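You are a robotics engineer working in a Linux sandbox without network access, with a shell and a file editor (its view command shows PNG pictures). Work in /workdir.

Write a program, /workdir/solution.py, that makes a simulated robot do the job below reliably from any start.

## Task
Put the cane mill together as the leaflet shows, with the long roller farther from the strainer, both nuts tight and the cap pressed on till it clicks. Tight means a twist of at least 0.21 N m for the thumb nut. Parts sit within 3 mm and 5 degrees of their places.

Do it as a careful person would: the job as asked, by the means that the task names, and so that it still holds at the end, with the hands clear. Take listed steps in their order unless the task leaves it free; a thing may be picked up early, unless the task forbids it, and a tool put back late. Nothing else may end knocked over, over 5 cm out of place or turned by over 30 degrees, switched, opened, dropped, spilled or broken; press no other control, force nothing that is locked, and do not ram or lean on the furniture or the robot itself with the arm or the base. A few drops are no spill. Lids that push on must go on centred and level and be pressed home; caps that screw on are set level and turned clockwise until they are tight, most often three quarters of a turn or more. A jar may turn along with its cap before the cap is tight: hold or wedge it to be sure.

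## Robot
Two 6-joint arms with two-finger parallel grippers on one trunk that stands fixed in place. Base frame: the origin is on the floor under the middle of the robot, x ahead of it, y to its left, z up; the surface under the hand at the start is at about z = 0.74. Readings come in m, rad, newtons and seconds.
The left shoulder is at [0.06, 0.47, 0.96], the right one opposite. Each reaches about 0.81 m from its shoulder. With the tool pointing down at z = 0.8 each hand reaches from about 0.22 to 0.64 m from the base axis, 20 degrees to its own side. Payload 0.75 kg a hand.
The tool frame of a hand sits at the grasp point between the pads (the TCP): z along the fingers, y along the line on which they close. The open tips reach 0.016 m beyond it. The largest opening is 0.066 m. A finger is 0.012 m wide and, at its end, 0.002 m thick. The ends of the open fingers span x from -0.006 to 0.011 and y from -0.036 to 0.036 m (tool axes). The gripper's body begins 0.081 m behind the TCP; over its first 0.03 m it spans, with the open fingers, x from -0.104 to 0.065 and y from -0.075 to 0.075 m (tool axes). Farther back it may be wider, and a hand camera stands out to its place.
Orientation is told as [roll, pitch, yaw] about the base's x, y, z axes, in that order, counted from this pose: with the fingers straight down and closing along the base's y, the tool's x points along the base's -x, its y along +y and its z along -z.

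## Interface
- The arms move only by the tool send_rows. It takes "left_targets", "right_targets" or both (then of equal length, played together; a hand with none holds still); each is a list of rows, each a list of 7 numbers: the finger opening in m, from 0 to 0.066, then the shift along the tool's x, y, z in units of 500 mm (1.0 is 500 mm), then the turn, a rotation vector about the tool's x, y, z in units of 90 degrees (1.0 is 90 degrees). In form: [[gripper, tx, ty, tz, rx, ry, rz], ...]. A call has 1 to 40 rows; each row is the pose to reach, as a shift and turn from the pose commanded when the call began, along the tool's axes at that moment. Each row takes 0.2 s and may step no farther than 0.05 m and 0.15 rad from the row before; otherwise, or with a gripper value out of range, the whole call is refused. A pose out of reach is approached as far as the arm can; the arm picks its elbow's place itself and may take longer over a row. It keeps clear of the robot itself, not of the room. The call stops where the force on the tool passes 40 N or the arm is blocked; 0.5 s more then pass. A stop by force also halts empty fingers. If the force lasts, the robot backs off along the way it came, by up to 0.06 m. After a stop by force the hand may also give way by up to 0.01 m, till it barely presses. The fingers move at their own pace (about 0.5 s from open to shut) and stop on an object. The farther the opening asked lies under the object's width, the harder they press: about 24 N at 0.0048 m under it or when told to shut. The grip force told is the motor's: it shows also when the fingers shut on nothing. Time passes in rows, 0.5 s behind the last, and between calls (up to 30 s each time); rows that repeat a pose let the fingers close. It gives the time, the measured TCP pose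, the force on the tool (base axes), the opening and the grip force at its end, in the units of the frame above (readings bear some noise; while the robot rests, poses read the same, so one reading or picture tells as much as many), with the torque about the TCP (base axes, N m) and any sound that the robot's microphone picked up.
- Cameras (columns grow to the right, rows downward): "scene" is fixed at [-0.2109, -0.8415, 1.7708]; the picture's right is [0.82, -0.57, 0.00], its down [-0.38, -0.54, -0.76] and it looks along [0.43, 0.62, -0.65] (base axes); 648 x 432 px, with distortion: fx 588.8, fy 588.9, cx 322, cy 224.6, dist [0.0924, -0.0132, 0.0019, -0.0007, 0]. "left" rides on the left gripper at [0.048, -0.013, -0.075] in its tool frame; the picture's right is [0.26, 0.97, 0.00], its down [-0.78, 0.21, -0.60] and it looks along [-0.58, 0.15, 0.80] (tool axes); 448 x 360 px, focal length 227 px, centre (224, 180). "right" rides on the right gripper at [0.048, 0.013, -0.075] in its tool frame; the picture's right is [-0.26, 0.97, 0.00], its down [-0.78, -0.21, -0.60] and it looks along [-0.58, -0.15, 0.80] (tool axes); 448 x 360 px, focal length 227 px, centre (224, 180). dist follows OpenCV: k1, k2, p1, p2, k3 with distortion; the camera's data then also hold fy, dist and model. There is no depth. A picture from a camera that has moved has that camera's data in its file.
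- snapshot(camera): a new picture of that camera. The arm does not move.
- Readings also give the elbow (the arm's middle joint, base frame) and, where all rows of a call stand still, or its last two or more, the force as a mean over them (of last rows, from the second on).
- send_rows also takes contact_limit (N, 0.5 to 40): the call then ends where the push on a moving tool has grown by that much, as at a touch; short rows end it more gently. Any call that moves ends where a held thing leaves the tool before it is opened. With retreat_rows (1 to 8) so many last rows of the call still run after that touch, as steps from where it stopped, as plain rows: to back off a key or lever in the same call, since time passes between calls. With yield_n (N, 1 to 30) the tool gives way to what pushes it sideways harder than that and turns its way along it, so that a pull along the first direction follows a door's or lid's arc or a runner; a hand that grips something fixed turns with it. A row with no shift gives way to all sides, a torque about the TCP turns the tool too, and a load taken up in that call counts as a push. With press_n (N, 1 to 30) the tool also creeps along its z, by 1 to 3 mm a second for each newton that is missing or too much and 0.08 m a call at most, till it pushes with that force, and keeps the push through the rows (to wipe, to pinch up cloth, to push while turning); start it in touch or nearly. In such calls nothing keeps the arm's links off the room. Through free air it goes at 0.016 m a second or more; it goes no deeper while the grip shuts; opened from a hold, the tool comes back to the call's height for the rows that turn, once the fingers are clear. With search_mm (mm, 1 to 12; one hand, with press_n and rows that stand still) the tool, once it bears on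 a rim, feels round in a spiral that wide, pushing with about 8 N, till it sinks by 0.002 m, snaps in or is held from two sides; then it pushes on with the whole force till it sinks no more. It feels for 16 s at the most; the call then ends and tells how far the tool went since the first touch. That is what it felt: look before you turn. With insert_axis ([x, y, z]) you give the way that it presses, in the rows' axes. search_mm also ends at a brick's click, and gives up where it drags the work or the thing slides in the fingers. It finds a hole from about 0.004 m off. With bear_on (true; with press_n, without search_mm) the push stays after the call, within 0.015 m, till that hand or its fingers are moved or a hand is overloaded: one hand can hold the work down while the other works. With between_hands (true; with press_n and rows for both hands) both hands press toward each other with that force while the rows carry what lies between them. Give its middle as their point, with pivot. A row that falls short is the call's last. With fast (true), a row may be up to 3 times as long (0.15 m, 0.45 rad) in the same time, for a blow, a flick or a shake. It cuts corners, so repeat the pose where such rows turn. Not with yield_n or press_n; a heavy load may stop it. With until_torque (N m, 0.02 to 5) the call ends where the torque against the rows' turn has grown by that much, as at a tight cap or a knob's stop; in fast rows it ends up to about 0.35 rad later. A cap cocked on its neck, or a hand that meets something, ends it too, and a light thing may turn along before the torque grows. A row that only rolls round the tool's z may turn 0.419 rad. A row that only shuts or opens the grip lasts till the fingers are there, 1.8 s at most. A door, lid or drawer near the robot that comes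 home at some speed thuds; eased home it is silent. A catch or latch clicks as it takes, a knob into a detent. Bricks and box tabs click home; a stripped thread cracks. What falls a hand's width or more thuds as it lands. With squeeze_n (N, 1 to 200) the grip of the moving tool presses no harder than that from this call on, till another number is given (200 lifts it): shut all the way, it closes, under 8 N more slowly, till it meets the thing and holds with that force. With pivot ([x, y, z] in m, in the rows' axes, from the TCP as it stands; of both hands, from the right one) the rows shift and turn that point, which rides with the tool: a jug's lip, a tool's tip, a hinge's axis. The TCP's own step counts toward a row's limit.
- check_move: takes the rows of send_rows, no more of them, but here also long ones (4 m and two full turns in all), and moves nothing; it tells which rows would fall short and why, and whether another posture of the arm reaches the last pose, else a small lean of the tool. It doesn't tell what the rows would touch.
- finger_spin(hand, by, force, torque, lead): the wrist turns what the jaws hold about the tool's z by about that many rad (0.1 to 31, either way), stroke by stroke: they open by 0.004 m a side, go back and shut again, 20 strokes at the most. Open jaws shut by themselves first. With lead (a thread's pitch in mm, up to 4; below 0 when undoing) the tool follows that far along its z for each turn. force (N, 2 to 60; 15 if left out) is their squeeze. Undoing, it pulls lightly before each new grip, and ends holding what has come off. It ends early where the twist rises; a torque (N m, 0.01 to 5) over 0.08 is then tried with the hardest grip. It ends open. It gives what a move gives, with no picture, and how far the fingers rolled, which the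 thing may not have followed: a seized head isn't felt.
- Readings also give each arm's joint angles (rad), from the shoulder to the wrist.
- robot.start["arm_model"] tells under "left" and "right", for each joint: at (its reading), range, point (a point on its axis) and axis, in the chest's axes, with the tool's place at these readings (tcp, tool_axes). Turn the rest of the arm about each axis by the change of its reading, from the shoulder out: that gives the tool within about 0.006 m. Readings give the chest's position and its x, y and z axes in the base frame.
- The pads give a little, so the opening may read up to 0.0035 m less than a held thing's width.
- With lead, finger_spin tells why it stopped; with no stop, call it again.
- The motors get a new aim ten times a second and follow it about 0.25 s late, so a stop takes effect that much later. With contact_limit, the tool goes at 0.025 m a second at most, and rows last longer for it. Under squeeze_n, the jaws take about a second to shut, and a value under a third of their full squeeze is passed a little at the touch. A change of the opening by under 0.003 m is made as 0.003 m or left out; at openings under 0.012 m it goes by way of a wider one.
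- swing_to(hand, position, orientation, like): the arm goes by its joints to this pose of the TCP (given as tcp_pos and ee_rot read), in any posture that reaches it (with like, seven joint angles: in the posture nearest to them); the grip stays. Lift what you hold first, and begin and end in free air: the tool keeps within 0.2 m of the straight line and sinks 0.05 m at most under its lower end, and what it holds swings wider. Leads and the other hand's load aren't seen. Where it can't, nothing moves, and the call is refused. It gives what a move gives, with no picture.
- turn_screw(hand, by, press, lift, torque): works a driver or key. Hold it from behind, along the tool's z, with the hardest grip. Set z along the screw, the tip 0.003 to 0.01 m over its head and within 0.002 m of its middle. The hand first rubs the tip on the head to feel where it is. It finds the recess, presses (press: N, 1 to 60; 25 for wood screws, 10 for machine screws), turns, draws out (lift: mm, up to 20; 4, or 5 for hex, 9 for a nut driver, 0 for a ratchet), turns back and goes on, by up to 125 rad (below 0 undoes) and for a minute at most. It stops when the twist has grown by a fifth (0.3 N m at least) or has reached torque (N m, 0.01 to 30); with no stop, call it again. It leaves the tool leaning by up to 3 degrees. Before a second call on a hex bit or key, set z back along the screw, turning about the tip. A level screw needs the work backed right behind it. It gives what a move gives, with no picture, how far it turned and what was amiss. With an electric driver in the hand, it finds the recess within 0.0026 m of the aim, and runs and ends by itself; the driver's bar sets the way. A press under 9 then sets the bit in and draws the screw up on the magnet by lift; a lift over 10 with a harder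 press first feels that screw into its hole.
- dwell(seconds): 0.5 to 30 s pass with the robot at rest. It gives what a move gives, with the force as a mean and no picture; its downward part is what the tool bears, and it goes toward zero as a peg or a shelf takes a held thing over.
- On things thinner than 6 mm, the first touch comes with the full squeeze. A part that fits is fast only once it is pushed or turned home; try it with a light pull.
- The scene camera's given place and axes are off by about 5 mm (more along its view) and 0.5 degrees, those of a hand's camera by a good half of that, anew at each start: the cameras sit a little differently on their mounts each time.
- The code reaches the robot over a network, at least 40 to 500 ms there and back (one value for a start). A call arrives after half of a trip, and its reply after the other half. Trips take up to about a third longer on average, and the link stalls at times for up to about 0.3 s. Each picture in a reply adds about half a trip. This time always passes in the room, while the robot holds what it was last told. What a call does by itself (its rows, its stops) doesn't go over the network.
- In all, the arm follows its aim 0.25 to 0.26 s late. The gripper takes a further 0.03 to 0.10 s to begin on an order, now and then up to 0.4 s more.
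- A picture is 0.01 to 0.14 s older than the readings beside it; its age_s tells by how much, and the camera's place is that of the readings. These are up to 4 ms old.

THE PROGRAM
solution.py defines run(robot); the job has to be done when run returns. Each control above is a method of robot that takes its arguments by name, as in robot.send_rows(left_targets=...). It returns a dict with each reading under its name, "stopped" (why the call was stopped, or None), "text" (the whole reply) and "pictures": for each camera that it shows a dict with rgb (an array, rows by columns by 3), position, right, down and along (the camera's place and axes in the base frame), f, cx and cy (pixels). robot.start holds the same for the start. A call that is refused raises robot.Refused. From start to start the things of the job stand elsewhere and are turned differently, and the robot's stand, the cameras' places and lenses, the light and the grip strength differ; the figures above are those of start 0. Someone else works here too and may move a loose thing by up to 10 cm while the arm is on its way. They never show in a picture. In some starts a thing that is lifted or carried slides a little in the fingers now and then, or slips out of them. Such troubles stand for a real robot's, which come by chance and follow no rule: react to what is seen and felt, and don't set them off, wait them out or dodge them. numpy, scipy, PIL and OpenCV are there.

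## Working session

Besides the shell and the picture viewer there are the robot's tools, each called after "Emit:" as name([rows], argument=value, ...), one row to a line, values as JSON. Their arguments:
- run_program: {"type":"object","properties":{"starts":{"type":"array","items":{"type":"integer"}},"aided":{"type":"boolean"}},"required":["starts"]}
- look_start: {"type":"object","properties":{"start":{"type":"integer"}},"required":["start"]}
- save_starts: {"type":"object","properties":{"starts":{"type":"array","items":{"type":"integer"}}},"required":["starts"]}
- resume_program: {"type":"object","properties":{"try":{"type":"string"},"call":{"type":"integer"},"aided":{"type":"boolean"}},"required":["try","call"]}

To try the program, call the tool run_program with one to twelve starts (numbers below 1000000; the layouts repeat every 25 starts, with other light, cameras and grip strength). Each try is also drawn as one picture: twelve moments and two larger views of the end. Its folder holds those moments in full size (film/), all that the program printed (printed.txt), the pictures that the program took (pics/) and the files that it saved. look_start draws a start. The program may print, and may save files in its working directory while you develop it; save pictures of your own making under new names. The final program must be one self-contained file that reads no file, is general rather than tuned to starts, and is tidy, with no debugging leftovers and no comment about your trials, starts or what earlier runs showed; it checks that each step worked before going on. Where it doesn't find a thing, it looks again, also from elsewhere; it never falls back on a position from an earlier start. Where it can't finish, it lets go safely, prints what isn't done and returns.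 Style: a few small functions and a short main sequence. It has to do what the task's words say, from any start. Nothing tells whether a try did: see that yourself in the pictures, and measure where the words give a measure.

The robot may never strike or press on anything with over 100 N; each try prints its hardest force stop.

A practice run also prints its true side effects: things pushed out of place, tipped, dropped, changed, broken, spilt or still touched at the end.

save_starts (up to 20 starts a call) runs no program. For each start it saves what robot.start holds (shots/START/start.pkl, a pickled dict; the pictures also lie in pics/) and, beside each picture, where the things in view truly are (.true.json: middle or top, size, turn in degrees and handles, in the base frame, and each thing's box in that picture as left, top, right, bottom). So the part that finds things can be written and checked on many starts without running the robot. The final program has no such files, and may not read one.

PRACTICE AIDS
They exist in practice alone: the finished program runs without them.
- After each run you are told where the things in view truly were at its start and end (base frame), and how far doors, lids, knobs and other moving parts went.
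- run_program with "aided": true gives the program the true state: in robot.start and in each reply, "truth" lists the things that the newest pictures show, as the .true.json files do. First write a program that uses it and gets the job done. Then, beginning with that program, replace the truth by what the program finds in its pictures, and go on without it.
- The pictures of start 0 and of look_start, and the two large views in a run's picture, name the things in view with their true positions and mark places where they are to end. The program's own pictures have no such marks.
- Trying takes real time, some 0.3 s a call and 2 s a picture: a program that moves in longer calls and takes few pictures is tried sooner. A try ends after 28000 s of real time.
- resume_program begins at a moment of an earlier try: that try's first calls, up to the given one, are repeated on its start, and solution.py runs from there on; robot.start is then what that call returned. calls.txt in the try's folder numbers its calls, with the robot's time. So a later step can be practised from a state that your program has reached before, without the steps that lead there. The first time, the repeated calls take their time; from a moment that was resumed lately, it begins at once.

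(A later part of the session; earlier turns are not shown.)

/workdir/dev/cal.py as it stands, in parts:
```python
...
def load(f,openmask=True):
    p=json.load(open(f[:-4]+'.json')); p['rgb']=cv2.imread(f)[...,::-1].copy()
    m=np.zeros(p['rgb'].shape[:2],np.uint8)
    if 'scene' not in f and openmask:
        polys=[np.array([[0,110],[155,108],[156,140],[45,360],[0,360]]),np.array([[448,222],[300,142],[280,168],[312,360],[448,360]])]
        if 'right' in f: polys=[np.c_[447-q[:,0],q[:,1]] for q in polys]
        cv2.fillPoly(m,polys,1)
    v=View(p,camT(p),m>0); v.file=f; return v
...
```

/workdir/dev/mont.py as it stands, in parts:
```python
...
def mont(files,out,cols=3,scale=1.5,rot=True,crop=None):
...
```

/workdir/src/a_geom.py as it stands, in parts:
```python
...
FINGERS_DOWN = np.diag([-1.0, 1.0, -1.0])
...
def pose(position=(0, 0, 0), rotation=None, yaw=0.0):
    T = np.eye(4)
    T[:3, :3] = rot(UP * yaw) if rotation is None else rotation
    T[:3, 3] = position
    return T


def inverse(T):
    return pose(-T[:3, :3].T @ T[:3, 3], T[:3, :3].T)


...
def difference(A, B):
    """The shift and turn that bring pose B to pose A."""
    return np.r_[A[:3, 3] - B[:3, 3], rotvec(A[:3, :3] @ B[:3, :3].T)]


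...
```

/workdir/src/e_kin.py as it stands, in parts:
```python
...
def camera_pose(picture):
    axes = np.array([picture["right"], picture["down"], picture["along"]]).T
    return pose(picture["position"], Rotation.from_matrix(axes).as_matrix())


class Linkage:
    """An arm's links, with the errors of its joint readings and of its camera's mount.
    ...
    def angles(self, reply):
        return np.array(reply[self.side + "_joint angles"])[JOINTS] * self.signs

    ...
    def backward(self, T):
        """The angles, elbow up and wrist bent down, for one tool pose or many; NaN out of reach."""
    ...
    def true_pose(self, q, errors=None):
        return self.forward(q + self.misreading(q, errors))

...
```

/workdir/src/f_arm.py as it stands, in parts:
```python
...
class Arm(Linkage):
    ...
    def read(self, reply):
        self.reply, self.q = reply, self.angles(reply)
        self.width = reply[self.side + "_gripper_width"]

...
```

```bash
cd /workdir; ls runs/008_start0 runs/008_start0/pics; cat runs/008_start0/printed.txt; cat dev/mont.py dev/cal.py dev/cal2.py dev/src.py build.py
```

```text
runs/008_start0:
calls.txt
film
film.png
log.pkl
pics
printed.txt
solution.py
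state.pkl

runs/008_start0/pics:
000_left.json
000_left.png
000_right.json
000_right.png
000_scene.json
000_scene.png
005_left.json
005_left.png
007_left.json
007_left.png
010_left.json
010_left.png
013_left.json
013_left.png
015_left.json
015_left.png
018_left.json
018_left.png
020_left.json
020_left.png
024_right.json
024_right.png
027_right.json
027_right.png
029_right.json
029_right.png
032_right.json
032_right.png
034_right.json
034_right.png
037_right.json
037_right.png
039_right.json
039_right.png
044_left.json
044_left.png
046_left.json
046_left.png
051_left.json
051_left.png
055_left.json
055_left.png
057_left.json
057_left.png
059_left.json
059_left.png
062_left.json
062_left.png
065_left.json
065_left.png
070_left.json
070_left.png
073_left.json
073_left.png
075_left.json
075_left.png
080_left.json
080_left.png
33 mill [473.   -1.9] 0.1 res [0.5 0.7 0.6 3.3 3.6 2.8] found [58. 67. 62. 59. 66. 63. 66. 69. 72. 73. 72. 70. 77. 74.]
33 left [  3.6   1.6   8.  -27.3 -31.5 -64.6  -7.6   0.9   0.8   0.3] [ 2.  -0.1  1.2 -0.8  1.7 -2.5]
33 right [-17.9   1.9  13.7  32.5 -16.6 -28.7  -2.1   0.5  -2.6  -3.9] [ 2.   1.  -0.4  1.8  1.9 -0.1]
33 ===== bush left (np.float64(1.0), np.float64(0.47416957980021834), np.float64(20.0)) w 0.03
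35  see bush [ 3.2 -1.  -0.2 -2.1 -0.4  7.9] f 0.64 139
37  see bush [-0.5  0.3 -0.4 -0.7  1.6  1.8] f 0.60 151
39  grasp err [-0.6  0.8 -0.5  0.7  2.   4.1] width 31.1 force 25.2
41  hand [-0.   0.2  0.7 -1.  -4.2  0.6] f 0.62 137 w 31.1
44  hand [ 0.3  0.4 -0.2 -0.2  9.3  0.1] f 0.54 139 w 31.1
44  mill [ 0.3 -0.4  1.5  0.9 -3.4 -4.8] f 0.67 456 ERR [ 0.2  2.5 21.7 -1.6 15.8  4.8]
46  hand [ 0.1  0.  -0.3 -1.6  0.7  0.3] f 0.57 139 w 31.1
46  mill [ 0.2  0.   0.9  2.1 -3.1 -4.3] f 0.68 477 ERR [-1.3 -1.  19.6 -0.2  3.1 -0.4]
48  hand [-0.1  0.1  0.2 -1.8  2.3  0.6] f 0.50 138 w 31.1
48  mill [-0.  -0.1  1.   3.3 -4.  -4.5] f 0.66 490 ERR [-0.1  0.8 15.7  0.3  6.5  0.3]
50  hand [-0.1 -0.1 -0.  -0.9 -3.   0.4] f 0.57 139 w 31.1
50  mill [-0.4  0.2  0.6  4.2 -2.1 -4.5] f 0.66 482 ERR [-0.2 -1.1 18.1  0.3 -7.6  2.1]
51  press {'press_n': 10, 'search_mm': 4} dt 9.1 [-3.0, 1.7, 3.0] w 31.5 ['the left tool went since the first touch: [-0.0041, 0.0031, -0.0093]', 'stopped in row 30 (left hand): it sank and bears again, or is held from two sides; the commanded pose is now the measured one']
51  after [ -1.8  -0.3   3.7 -37.3 -47.8  -1.9]
52  hand [ -1.    0.3   0.   -5.6 -27.1   2.4] f 0.40 138 w 31.5
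52   TRUTH [0.469, 0.027, 0.802] 74.0 18 [0.788, 0.817]
53  press {'press_n': 1} dt 2.4 [-1.8, 1.6, 4.2] w 31.5 []
56  placed [ -2.5   1.1   2.1  -2.9 -13.3 -15.6] f 0.69 0.52
56   TRUTH [0.469, 0.027, 0.8] 75.0 12 [0.786, 0.813]
56 ===== bush left (np.float64(1.0), np.float64(0.47416957980021834), np.float64(20.0)) w 0.03
58  see bush [ 3.4  0.1 -1.4 -0.6 -0.1  4.3] f 0.65 131
60  see bush [-0.   0.6  0.   0.8  0.3 -0.5] f 0.64 154
62  grasp err [-0.5 -0.4 -0.1  0.2  6.9 12.3] width 31.1 force 23.4
64  hand [ 0.5  1.   0.4  1.2 -9.3 -0.3] f 0.64 132 w 31.1
65 travel stopped stopped in row 8 (left hand): the held thing left the tool; the commanded pose is now the measured one
Traceback (most recent call last):
  File "solution.py", line 784, in run
    try: experiment(r)
         ~~~~~~~~~~^^^
  File "solution.py", line 954, in experiment
    c.take(part, plan); c.put(part, plan, rise)
                        ~~~~~^^^^^^^^^^^^^^^^^^
  File "solution.py", line 927, in put
    arm = plan.arm; tool = s.hover(part, plan, rise)
                           ~~~~~~~^^^^^^^^^^^^^^^^^^
  File "solution.py", line 911, in hover
    s.travel(arm, tool(h), ter, SHAPES[part.kind].at(s.held))
    ~~~~~~~~^^^^^^^^^^^^^^^^^^^^^^^^^^^^^^^^^^^^^^^^^^^^^^^^^
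  File "solution.py", line 836, in travel
    if st: P('travel stopped', st); raise Setback('blocked')
                                    ^^^^^^^^^^^^^^^^^^^^^^^^
<run_path>.Setback: blocked
calls 65 real s 104
import sys,glob
from PIL import Image,ImageDraw
def mont(files,out,cols=3,scale=1.5,rot=True,crop=None):
    ims=[]
    for p in files:
        a=Image.open(p).convert('RGB')
        if crop: a=a.crop(crop)
        if rot and 'scene' not in p: a=a.rotate(180)
        a=a.resize((int(a.width*scale),int(a.height*scale)),Image.BICUBIC)
        ImageDraw.Draw(a).text((3,3),p.split('/')[-1],fill=(255,0,255)); ims.append(a)
    w=max(a.width for a in ims);h=max(a.height for a in ims)
    im=Image.new('RGB',(w*cols,h*((len(ims)+cols-1)//cols)))
    for i,a in enumerate(ims): im.paste(a,((i%cols)*w,(i//cols)*h))
    im.save(out)
if __name__=='__main__':
    d=glob.glob(f'runs/{sys.argv[1]}*')[0]; cols=int(sys.argv[2]); sc=float(sys.argv[3])
    fs=[f for a in sys.argv[4:] for f in sorted(glob.glob(f'{d}/pics/{a}*.png'))]
    mont(fs,'v/a.png',cols,sc)
import sys,json,glob,pickle,time
sys.path.insert(0,'/workdir/dev')
for f in ['a_geom','b_shape','d_fit']: exec(open(f'/workdir/src/{f}.py').read())
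from scipy.optimize import least_squares
np.set_printoptions(precision=2,suppress=True,linewidth=200)
def camT(p): return pose(p['position'],Rotation.from_matrix(np.array([p['right'],p['down'],p['along']]).T).as_matrix())
def load(f,openmask=True):
    p=json.load(open(f[:-4]+'.json')); p['rgb']=cv2.imread(f)[...,::-1].copy()
    m=np.zeros(p['rgb'].shape[:2],np.uint8)
    if 'scene' not in f and openmask:
        polys=[np.array([[0,110],[155,108],[156,140],[45,360],[0,360]]),np.array([[448,222],[300,142],[280,168],[312,360],[448,360]])]
        if 'right' in f: polys=[np.c_[447-q[:,0],q[:,1]] for q in polys]
        cv2.fillPoly(m,polys,1)
    v=View(p,camT(p),m>0); v.file=f; return v
def draw(v,shapes,scale=2,crop=None,others=None,gam=1):
    a=cv2.resize((255*(v.rgb[...,::-1]/255.)**gam).astype(np.uint8),None,fx=scale,fy=scale,interpolation=cv2.INTER_CUBIC); U=[]
    for s in shapes:
        P,_,_=outline(s,v,others,spacing=2); u=(v.project(P)+.5)*scale-.5; U.append(u)
        for x,y in u: cv2.circle(a,(int(x*16),int(y*16)),12,(255,0,255),-1,cv2.LINE_AA,4)
    if crop:
        U=np.concatenate(U); c=((U.min(0)+U.max(0))/2) if len(U) else np.array([0,0]); a=cv2.getRectSubPix(a,(crop,crop),(int(c[0]),int(c[1])))
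    a=a[::-1,::-1].copy() if 'scene' not in getattr(v,'file','') else a
    cv2.putText(a,getattr(v,'file','')[-13:-4],(3,12),0,.4,(0,0,255)); return a
def sheet(ims,cols,out='/workdir/v/a.png'):
    h=max(a.shape[0] for a in ims);w=max(a.shape[1] for a in ims)
    S=np.zeros((h*((len(ims)+cols-1)//cols),w*cols,3),np.uint8)
    for i,a in enumerate(ims): S[i//cols*h:i//cols*h+a.shape[0],i%cols*w:i%cols*w+a.shape[1]]=a
    cv2.imwrite(out,S)
def shapefit(make,P,free,items,doubt,rounds=3,reach=2):
    """items: list of [view,T,guess]"""
    doubt=np.array(doubt)
    for rd in range(rounds):
        S=make(**P); dS=[(make(**{**P,k:P[k]+.05}).edges-S.edges)/.05 for k in free]
        H=np.eye(len(free))*1.0; g=np.zeros(len(free)); Q=[]
        for it in items:
            v,T,G=it; T,f,c=fit(S,T,[v],doubt,reaches=(reach+1,reach)); it[1]=T; Q.append(f)
            ST=S.at(T); pts,n,e=outline(ST,v,spacing=2)
            if len(pts)<10: continue
            pl,w=edge_peaks(v,v.project(pts),n,reach); lk=w*np.exp(-.5*(pl/(.5*reach))**2); b=lk.argmax(1); i=np.arange(len(b)); r=pl[i,b]; w=lk[i,b]
            J=np.einsum('ni,nij->nj',n,pixel_jacobian(v,pts,T[:3,3]))
            t=(np.linalg.norm(pts-ST.edges[e,0],axis=1)/np.linalg.norm(ST.edges[e,1]-ST.edges[e,0],axis=1))[:,None]
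            K=np.array([np.sum(J[:,:3]*((d[e,0]*(1-t)+d[e,1]*t)@T[:3,:3].T),1) for d in dS]).T
            Pr=np.diag(1/doubt**2)*2; A=J.T*w@J+Pr; B=J.T*w@K; gj=J.T*w@r+Pr@difference(G,T)
            H+=K.T*w@K-B.T@np.linalg.solve(A,B); g+=K.T*w@r-B.T@np.linalg.solve(A,gj)
        d=np.linalg.solve(H,g)
        for k,x in zip(free,d): P[k]=round(float(P[k]+1.3*x),2)
    print(P,'found',np.round(np.mean(Q),3))
    return P
from cal import *
exec(open('/workdir/src/e_kin.py').read())
def loadrun(d,start):
    """views with joint readings; returns list of (view, side, q, width, logindex)"""
    L=pickle.load(open(d+'/log.pkl','rb')); st=pickle.load(open(f'/workdir/shots/{start}/start.pkl','rb'))
    K={h:Linkage(st,h) for h in('left','right')}
    fs=[f for f in sorted(glob.glob(d+'/pics/*.png')) if '/000_' not in f]; out=[]; last=L[0][2]
    for i,(n,k,r) in enumerate(L):
        if 'left_tcp_pos' in r: last=r
        if n=='snapshot':
            f=fs.pop(0); h=k['camera']; assert h in f
            if h!='scene': out.append((f,h,K[h].angles(last),last[h+'_gripper_width'],i))
    return K,L,out
import glob,sys,pickle,time,json
sys.path.insert(0,'/workdir/dev')
for f in sorted(glob.glob('/workdir/src/*.py')): exec(compile(open(f).read(),f,'exec'))
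np.set_printoptions(precision=2,suppress=True,linewidth=200)
import sys,glob
parts=[open(f).read() for f in sorted(glob.glob('/workdir/src/*.py'))]
for n in sys.argv[1:]: parts.append('\n\n'+open(f'/workdir/dev/{n}.py').read())
open('/workdir/solution.py','w').write(''.join(parts))
compile(''.join(parts),'solution.py','exec')
```

```bash
cd /workdir; python dev/mont.py 008 3 1.4 046 051 055 057 059 062 065 070 080
```

```text
(no output)
```

View /workdir/v/a.png

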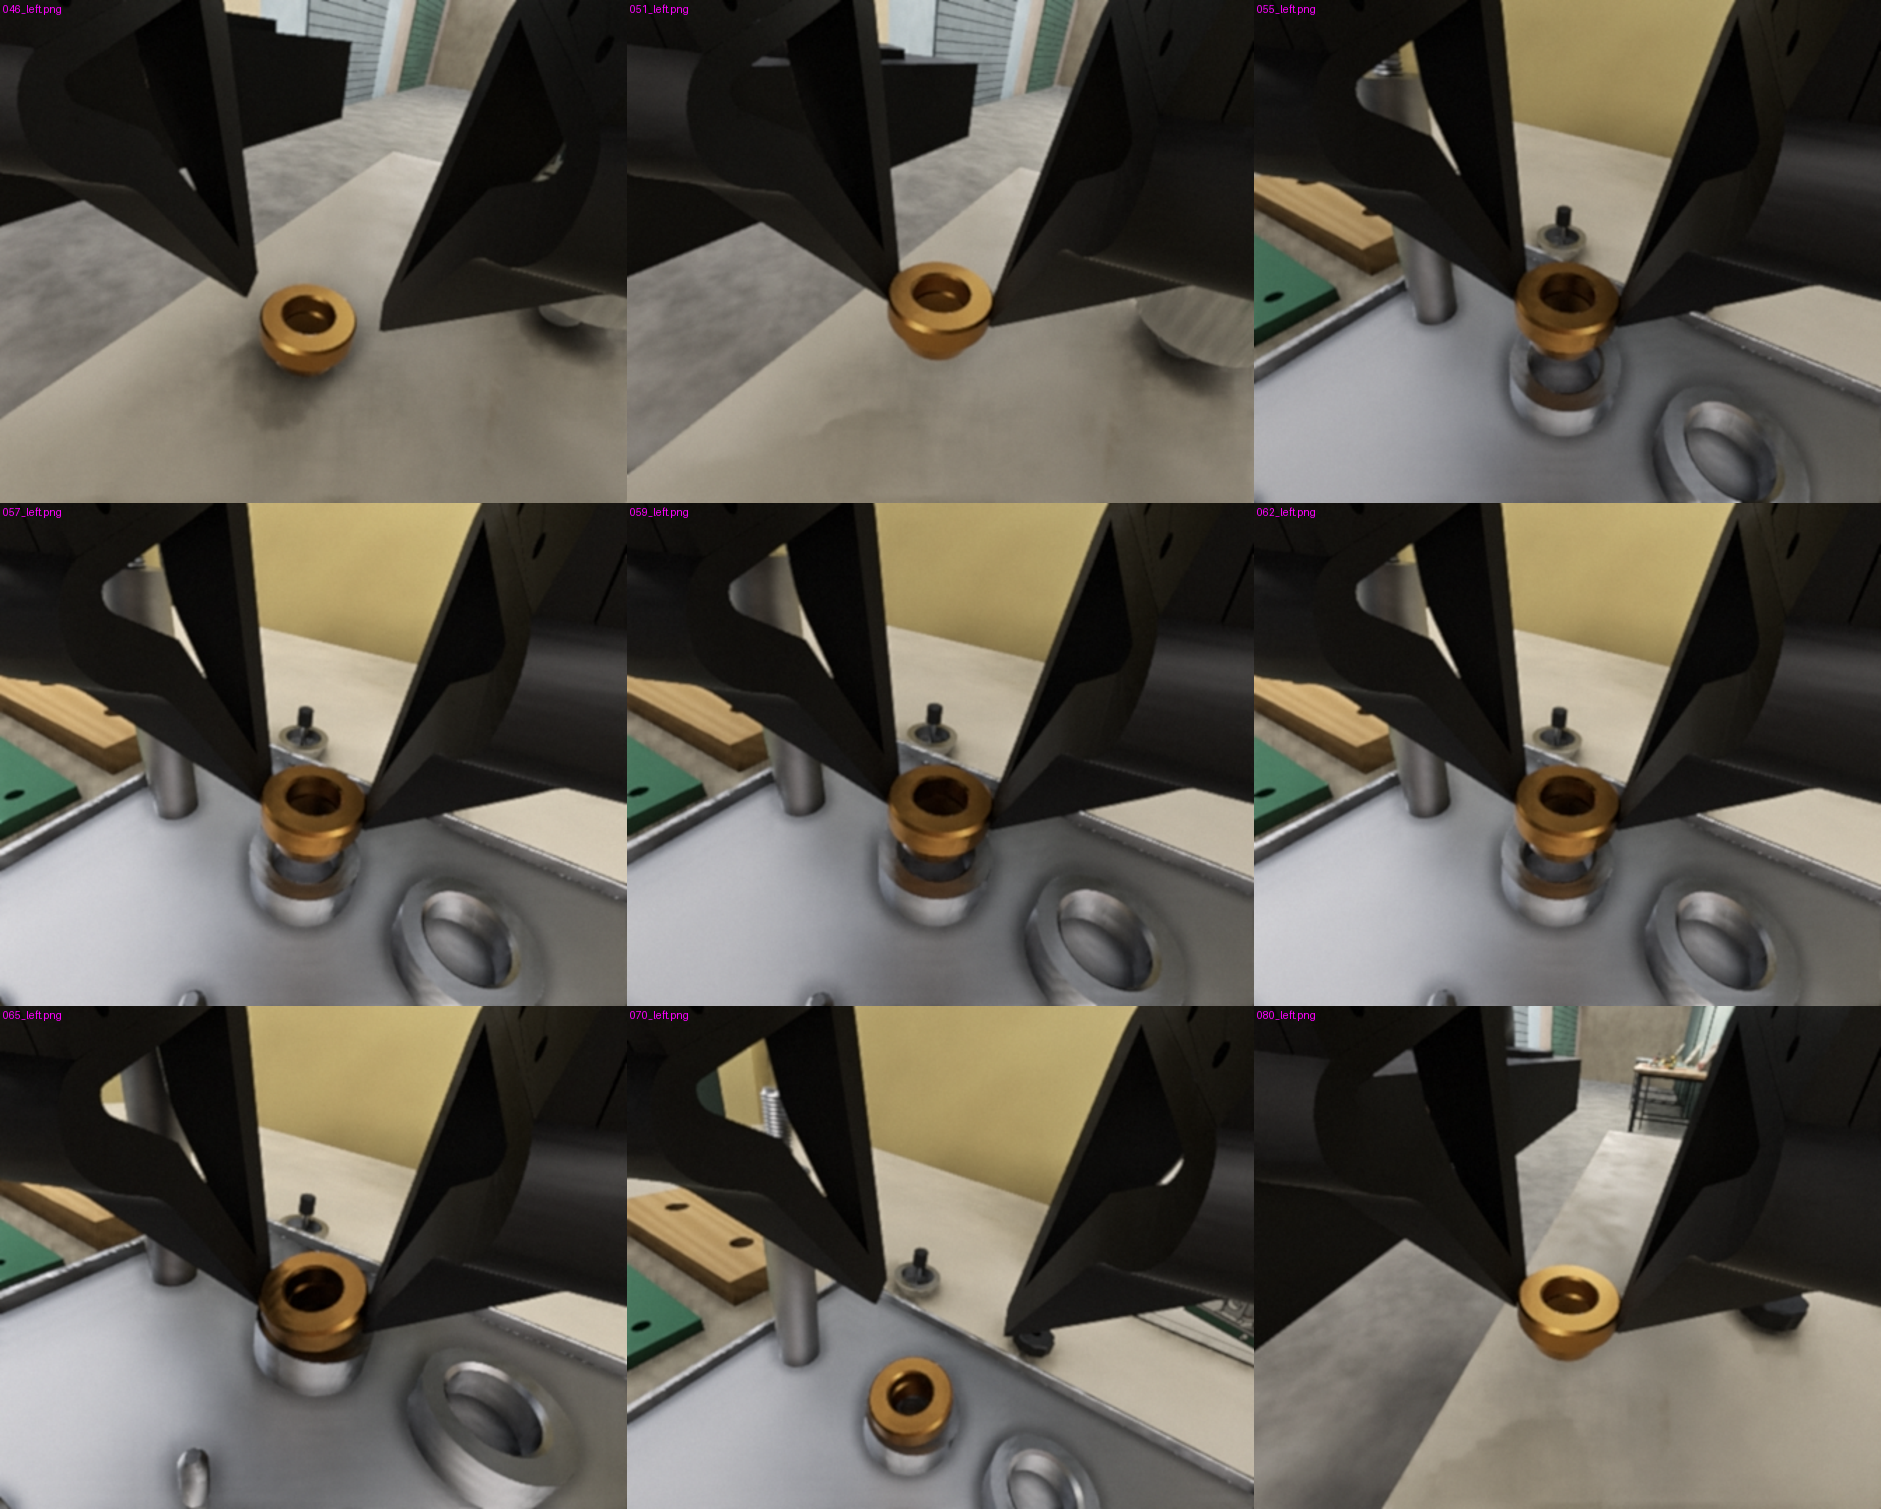

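```bash
cd /workdir; python - <<'E'
import sys; sys.path.insert(0,'dev')
from mont import mont
d='runs/008_start0/pics/'
mont([d+f'{n}_left.png' for n in ('046','051','062','065','070','080')],'v/a.png',3,4.5,crop=(160,50,290,195))
E
python - <<'E'
import json
t=json.load(open('/workdir/shots/0/pics/000_scene.true.json'))
for x in (t if isinstance(t,list) else t.get('things',t)): print(x)
E
```

```text
{'name': 'bronze bush', 'centre': [0.279, 0.368, 0.75], 'size': [0.032, 0.032, 0.019], 'yaw': 166.0, 'tilt': 0, 'foot_top_z': [0.74, 0.759], 'box': [210, 198, 222, 208]}
{'name': 'bronze bush', 'centre': [0.26, 0.181, 0.75], 'size': [0.032, 0.032, 0.019], 'yaw': 149.0, 'tilt': 0, 'foot_top_z': [0.74, 0.759], 'box': [237, 237, 250, 249]}
{'name': 'bronze bush', 'centre': [0.309, 0.099, 0.75], 'size': [0.032, 0.032, 0.019], 'yaw': -133.0, 'tilt': 0, 'foot_top_z': [0.74, 0.759], 'box': [271, 247, 283, 260]}
{'name': 'bronze bush', 'centre': [0.314, -0.17, 0.75], 'size': [0.032, 0.032, 0.019], 'yaw': 37.0, 'tilt': 0, 'foot_top_z': [0.74, 0.759], 'box': [342, 313, 351, 327]}
{'name': 'juice strainer', 'centre': [0.602, 0.102, 0.76], 'size': [0.041, 0.041, 0.04], 'yaw': 83.0, 'tilt': 0, 'foot_top_z': [0.74, 0.78], 'box': [361, 200, 375, 216]}
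{'name': 'feed guide', 'centre': [0.264, -0.047, 0.78], 'size': [0.074, 0.03, 0.08], 'yaw': -53.0, 'tilt': 0, 'foot_top_z': [0.74, 0.82], 'box': [277, 270, 311, 308]}
{'name': 'long roller', 'centre': [0.364, 0.448, 0.818], 'size': [0.048, 0.048, 0.155], 'yaw': 58.0, 'tilt': 0, 'foot_top_z': [0.74, 0.895], 'box': [218, 136, 237, 183]}
{'name': 'mill gear', 'centre': [0.473, -0.22, 0.751], 'size': [0.061, 0.061, 0.022], 'yaw': 153.0, 'tilt': 0, 'foot_top_z': [0.74, 0.762], 'box': [398, 294, 426, 317]}
{'name': 'short roller', 'centre': [0.476, 0.466, 0.804], 'size': [0.048, 0.048, 0.128], 'yaw': -76.0, 'tilt': 0, 'foot_top_z': [0.74, 0.867], 'box': [250, 128, 267, 166]}
{'name': 'mill gear', 'centre': [0.312, -0.312, 0.751], 'size': [0.061, 0.061, 0.022], 'yaw': -151.0, 'tilt': 0, 'foot_top_z': [0.74, 0.762], 'box': [369, 353, 399, 381]}
{'name': 'mill bridge', 'centre': [0.447, 0.295, 0.745], 'size': [0.22, 0.048, 0.011], 'yaw': -90.0, 'tilt': 0, 'foot_top_z': [0.74, 0.751], 'box': [255, 173, 302, 217]}
{'name': 'mill crank', 'centre': [0.483, -0.418, 0.769], 'size': [0.132, 0.027, 0.058], 'yaw': -38.0, 'tilt': 0, 'foot_top_z': [0.74, 0.798], 'box': [448, 344, 517, 369]}
{'name': 'thumb nut', 'centre': [0.35, 0.249, 0.748], 'size': [0.031, 0.031, 0.016], 'yaw': -100.0, 'tilt': 0, 'foot_top_z': [0.74, 0.756], 'box': [255, 211, 266, 221]}
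{'name': 'thumb nut', 'centre': [0.598, -0.006, 0.748], 'size': [0.031, 0.031, 0.016], 'yaw': -81.0, 'tilt': 0, 'foot_top_z': [0.74, 0.756], 'box': [387, 226, 398, 237]}
{'name': 'shaft cap', 'centre': [0.482, -0.304, 0.748], 'size': [0.025, 0.025, 0.017], 'yaw': 124.0, 'tilt': 0, 'foot_top_z': [0.74, 0.757], 'box': [435, 319, 447, 333]}
{'name': 'cane mill base', 'centre': [0.452, 0.0, 0.82], 'size': [0.232, 0.156, 0.161], 'yaw': -90.0, 'tilt': 0, 'foot_top_z': [0.74, 0.901], 'box': [340, 216, 403, 291]}
```

View /workdir/v/a.png

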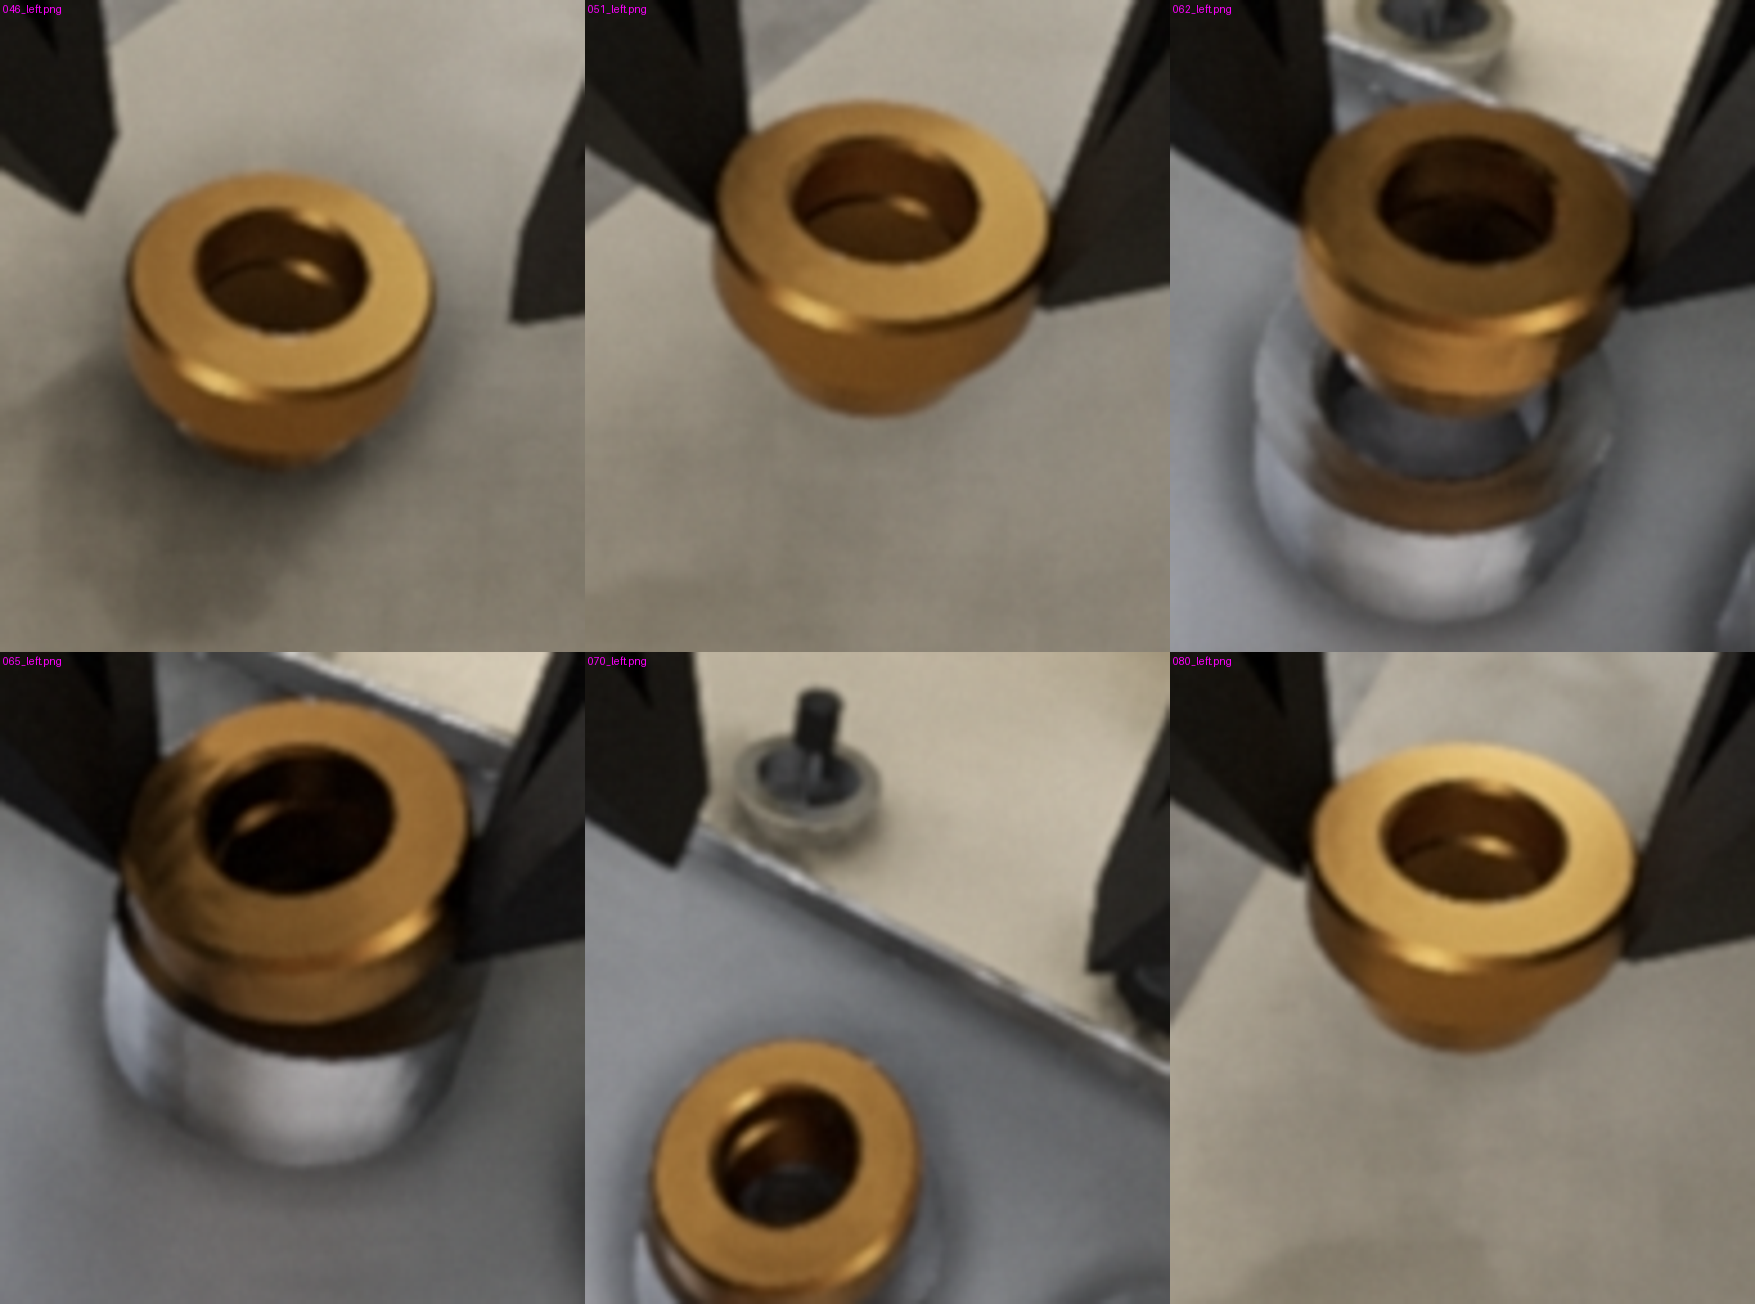

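```bash
cd /workdir; head -5 runs/008_start0/calls.txt; sed -n 60,66p runs/008_start0/calls.txt | cut -c1-200; cat > /tmp/a.py <<'E'
exec(open('/workdir/dev/src.py').read())
L=pickle.load(open('runs/008_start0/log.pkl','rb')); st=pickle.load(open('shots/0/start.pkl','rb'))
K=Linkage(st,'left')
def tcp(r,h='left'):
    a=r[h+'_ee_rot']; return pose(r[h+'_tcp_pos'],Rotation.from_euler('xyz',a).as_matrix()@FINGERS_DOWN)
last=None
for i,(n,k,r) in enumerate(L):
    if i<33: continue
    if n=='send_rows':
        q=K.angles(r); T=tcp(r); last=T; print(i,'send',len(k['left_targets']) if 'left_targets' in k else 0,1e3*T[:3,3],'q-q(tcp)',1e3*(q-K.backward(T)),r['left_wrist_force'])
    elif n=='snapshot':
        p=r['pictures']['left']; C=camera_pose(p); print(i,'   snap cam in tcp',1e3*difference(inverse(last)@C,K.given_mount),'age',p.get('age_s'), [k for k in r if k not in('pictures','truth')][:6] if i==34 else '')
print(L[34][2]['pictures'])
E
python /tmp/a.py
```

```text
1 2.4 s send_rows
2 6.0 s send_rows
3 8.9 s send_rows
4 9.1 s snapshot
5 10.9 s send_rows
60 108.0 s send_rows
61 109.8 s send_rows
62 111.2 s send_rows
63 111.5 s snapshot
64 114.9 s send_rows
33 send 18 [280.6 374.3 819.3] q-q(tcp) [ 0.18 -0.63  0.54 -1.21 -0.34  0.71] [1.4, 0.0, 1.6]
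34    snap cam in tcp [-0.34 -1.12  1.43 -3.7   1.37  0.54] age 0.026 ['stopped', 'text', 'taken']
35 send 3 [284.3 370.6 784.3] q-q(tcp) [-0.98  0.06 -0.13 -0.4  -0.61  0.47] [-2.8, 2.1, 2.1]
36    snap cam in tcp [ 0.08 -1.27  0.61 -1.36  2.89  0.19] age 0.037 
37 send 2 [283.1 371.9 772. ] q-q(tcp) [-1.74 -0.27  0.51  0.05  0.12 -0.55] [1.8, -0.4, 2.9]
38 send 4 [282.5 372.7 771.2] q-q(tcp) [-0.02 -0.37  0.12 -0.52 -1.52  0.24] [1.4, -3.2, 7.2]
39 send 4 [281.6 373.5 798.8] q-q(tcp) [-0.6   0.07  1.22 -0.58  0.22 -0.51] [-1.1, 0.9, -5.2]
40    snap cam in tcp [-0.59 -0.96 -0.12 -1.77  2.33 -0.41] age 0.042 
41 send 23 [474.8  28.9 867. ] q-q(tcp) [ 0.33 -1.18  2.13  0.2  -1.41 -0.11] [-2.7, 2.3, 0.4]
42 send 3 [475.5  32.9 836.8] q-q(tcp) [-0.28  1.3  -2.33 -1.46  1.22  1.22] [0.6, -1.4, 0.7]
43    snap cam in tcp [ 0.25 -0.09  0.86 -0.54  2.47  0.  ] age 0.043 
44 send 1 [473.8  29.4 834. ] q-q(tcp) [ 0.11 -0.91  4.28 -0.8  -2.75  0.32] [1.6, -2.2, 1.6]
45    snap cam in tcp [ 0.08  0.07  0.28  0.82  1.21 -0.52] age 0.026 
46 send 1 [474.6  31.2 830.2] q-q(tcp) [-0.85  0.53  0.55 -0.1   0.6  -0.  ] [1.6, -3.3, 1.0]
47    snap cam in tcp [-0.09 -0.39  0.43  0.42  1.1  -1.61] age 0.023 
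48 send 2 [473.6  29.9 831.1] q-q(tcp) [-0.45 -0.4  -0.75 -1.52  1.16  1.18] [6.5, -9.3, -2.7]
49    snap cam in tcp [-0.74 -0.34 -0.66  3.87 -0.8  -2.7 ] age 0.027 
50 send 30 [471.   31.5 816.6] q-q(tcp) [-0.32  0.24 -2.04 -1.5   1.42  0.98] [-3.0, 1.7, 3.0]
51    snap cam in tcp [-0.1  -0.1   0.22 -0.94  1.44 -0.77] age 0.015 
52 send 6 [471.   31.5 816.7] q-q(tcp) [-0.32  0.38 -1.97 -1.46  1.23  0.89] [-1.8, 1.6, 4.2]
53 send 3 [471.4  30.5 816.4] q-q(tcp) [ 0.05 -0.54 -1.74 -2.37  1.67  2.81] [-1.2, -1.0, 0.5]
54 send 4 [472.2  28.2 865.8] q-q(tcp) [ 0.31 -0.62  1.05 -0.99 -0.69  2.3 ] [-0.5, -0.7, -3.2]
55    snap cam in tcp [-0.15 -0.09 -0.07  0.18  1.97  0.15] age 0.042 
56 send 20 [263.3 183.2 820.8] q-q(tcp) [ 0.32 -1.44  0.55 -1.34  0.77  0.09] [1.9, -3.8, -1.0]
57    snap cam in tcp [-0.89 -0.05  0.88 -2.45  0.56 -1.12] age 0.035 
58 send 4 [267.1 186.2 783. ] q-q(tcp) [ 0.4  -1.11  0.51 -0.45 -0.97  1.37] [-2.3, 3.9, 1.8]
59    snap cam in tcp [-0.35 -0.92  0.67 -0.71  3.47  0.65] age 0.043 
60 send 1 [265.  185.  771.3] q-q(tcp) [ 0.15 -0.91 -1.47  0.24  0.72  0.68] [-1.8, 4.6, 2.3]
61 send 4 [265.5 184.1 771.1] q-q(tcp) [-1.47 -0.8   1.8  -0.5  -2.21 -0.62] [-2.1, 2.5, 7.8]
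62 send 3 [264.  184.4 797.3] q-q(tcp) [ 0.23  0.1   0.8  -0.92 -0.33  0.3 ] [0.5, 0.8, -3.0]
63    snap cam in tcp [-0.77 -0.53 -0.09 -2.23  2.66  0.23] age 0.04 
64 send 29 [322.2 102.2 862.1] q-q(tcp) [-0.1  -1.13  1.56 -0.39 -2.15  0.36] [-0.7, -0.1, -1.2]
{'left': {'position': array([0.31, 0.31, 0.87]), 'right': array([-0.9 , -0.42, -0.08]), 'down': array([-0.28,  0.45,  0.85]), 'along': array([-0.32,  0.79, -0.53]), 'f': 227.0, 'cx': 224.0, 'cy': 180.0, 'age_s': 0.026}}
```

```bash
cd /workdir; cat dev/cal3.py | head -40; cat > /tmp/a.py <<'E'
exec(open('/workdir/dev/src.py').read())
L=pickle.load(open('runs/008_start0/log.pkl','rb')); st=pickle.load(open('shots/0/start.pkl','rb')); S=pickle.load(open('runs/008_start0/state.pkl','rb'))
def tcp(r,h='left'):
    a=r[h+'_ee_rot']; return pose(r[h+'_tcp_pos'],Rotation.from_euler('xyz',a).as_matrix()@FINGERS_DOWN)
K=Linkage(st,'left'); out=[]
for d in S['data']:
    if d['what']!='mill': continue
    i=d['call']-1; K.mount=d['mount']; K.errors=d['errors']; seen=inverse(d['camera'])@d['T']
    r=L[i-1][2]; qs=[K.angles(r),K.backward(tcp(r)),K.backward(camera_pose(L[i][2]['pictures']['left'])@inverse(K.given_mount))]
    out.append([difference(K.true_pose(q)@K.mount@seen@pose([0,.027,.06]),S['mill']@pose([0,.027,.06])) for q in qs])
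print(np.array(out).transpose(1,0,2)*1e3)
print(L[34][2]['text'], L[34][2]['taken']); print(L[50][2]['text'])
E
python /tmp/a.py
```

```text
from cfing import *
from cbase import base
FP=dict(xb=8.6,xc=-1.2,zt=16,yb=.22,yc=.14,ax=14.9,ay=14.9,dx=-15.5,dy=4,th=1,ex=0,ey=0)
BP={'xf': -76.77, 'xb': 59.26, 'W': 117.4, 'rim': 45.68, 'skirt': 34.91, 'deck': 40.22, 'wall': 2, 'sx': 0, 'sy': 27.8, 'sz': 55.03, 'sr': 19.54, 'sb': 13.66, 'px': -52.29, 'py': 27.8, 'pz': 55.5, 'pr': 2.85, 'dx': -47.59, 'dy': -73.99, 'dr': 17.29, 'qy': 94.68, 'qs': 135.35, 'qr': 9.08, 'tr': 3.9, 'top': 161, 'inset': 0.1, 'spz': 25.88, 'spr': 4.9, 'spx': -99.11}
BP={k:round(v*.978,2) for k,v in BP.items()}
def calib(K,S,G,tip,usecam=False,scale=False):
    def res(x):
        M=K.given_mount@pose(x[10:13],rot(x[13:16])); r=[]
        for q,seen,cam in S:
            s=seen.copy(); s[:3,3]*=1+x[16]*scale
            if usecam: q=K.backward(cam@inverse(K.given_mount))
            r.append(difference(K.true_pose(q,x[:10])@M@s@pose([0,0,.06]),G@pose([0,0,.06]))/([.0005]*3+[.003]*3))
        return np.r_[np.ravel(r),x[:6]/.05,x[6:10]/.03,x[13:16]/.005,(apply(M,tip)-[.004,0,.016])/.0003,x[16]]
    o=least_squares(res,np.zeros(17),loss='cauchy',f_scale=2,x_scale=.01); e=o.fun[:6*len(S)].reshape(-1,6)*([.5]*3+[3]*3)
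    return o.x,e
if __name__=='__main__':
  S=base(**BP); OUT={}
  for s,B in((0,(.47,0)),(1,(.52,0)),(8,(.42,.1))):
    K,L,V=loadrun(f'runs/006_start{s}',s); G=pose([*B,.74])
    for h in K:
        k=K[h]; VV=[(load(f),q) for f,hh,q,w,i in V[:44] if hh==h]
        fv=[load(v.file,False) for v,q in VV[:6]]
        for v in fv: v.camera=k.given_mount
        T,qq,c=fit(fingers(**FP),np.eye(4),fv,[.003]*3+[.004]*3,search=20,reaches=(8,6,4,2)); tip=apply(inverse(k.given_mount)@T,[.004,0,.016])
        cams=[v.camera for v,q in VV]
        for it in range(3):
            sg=[]
            for (v,q),cam in zip(VV,cams):
                v.camera=k.true_pose(q)@k.mount
                T,qq,c=fit(S,G,[v],[.015]*3+[.04]*3,**(dict(search=25,reaches=(8,6,4,2)) if it==0 else dict(reaches=(4,3,2))))
                sg.append((q,inverse(v.camera)@T,cam))
            x,e=calib(k,sg,G,tip,scale=True); k.errors=x[:10]; k.mount=k.given_mount@pose(x[10:13],rot(x[13:16]))
        print(s,h,'joints',e.std(0),x*1e3); OUT[s,h]=(k.errors,k.mount)
        x,e=calib(k,sg,G,tip,True,True); print(s,h,'camera',e.std(0),x[-1]*1e3)
  pickle.dump(OUT,open('dev/calib.pkl','wb'))
[[[ 0.19 -0.64  2.    0.74 -4.01 -5.3 ]
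  [ 0.01  0.02  0.78  2.76 -2.93 -4.96]
  [-0.54 -0.19  1.02  4.49 -3.84 -5.51]
  [-0.9   0.09  0.41  6.15 -0.6  -5.49]]

 [[ 0.47 -0.25  2.15  1.08 -5.28 -4.53]
  [ 0.39 -0.22  1.6   2.6  -4.2  -4.  ]
  [ 0.07 -0.13  1.54  3.21 -4.88 -4.88]
  [-0.46  0.42  0.05  6.63 -1.8  -4.64]]

 [[ 0.33 -0.26  1.1   1.05 -2.8  -4.21]
  [ 0.32 -0.21  1.22  1.41 -3.24 -3.7 ]
  [ 0.29 -0.44  1.08  2.04 -4.07 -3.49]
  [ 0.17 -0.15  0.93  2.31 -3.59 -3.53]]]
taken 
time_s: 93.2
left_tcp_pos: [0.471, 0.0315, 0.8166]
left_ee_rot: [0.012, -0.417, 0.195]
left_wrist_force: [-3.0, 1.7, 3.0]
left_mean force: [1.52, -2.96, 6.4]
left_wrist_torque: [-0.05, -0.01, -0.07]
left_gripper_width: 0.0315
left_gripper_force: 23.9
left_joint angles: [0.942, 0.944, 0.0, 0.925, -0.422, 1.136, 1.293]
left_elbow: [0.224, 0.245, 1.0868]
right_tcp_pos: [0.2974, -0.4476, 1.0823]
right_ee_rot: [0.014, -0.214, -0.007]
right_wrist_force: [0.5, -1.1, 0.0]
right_mean force: [1.51, 0.28, -0.05]
right_wrist_torque: [0.01, 0.08, 0.01]
right_gripper_width: 0.0659
right_gripper_force: 0.1
right_joint angles: [0.105, -0.539, 0.0, 2.011, -0.01, 1.456, 0.108]
right_elbow: [-0.042, -0.481, 1.248]
left joints allow a turn about the tool's z of: [4.363, -1.745]
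the left tool went since the first touch: [-0.0041, 0.0031, -0.0093]
chest position: [-0.0002, -0.0001, 0.9601]
chest axes: [[1.0, 0.0, 0.0001], [0.0, 1.0, 0.0], [-0.0001, 0.0, 1.0]]
stopped in row 30 (left hand): it sank and bears again, or is held from two sides; the commanded pose is now the measured one
```

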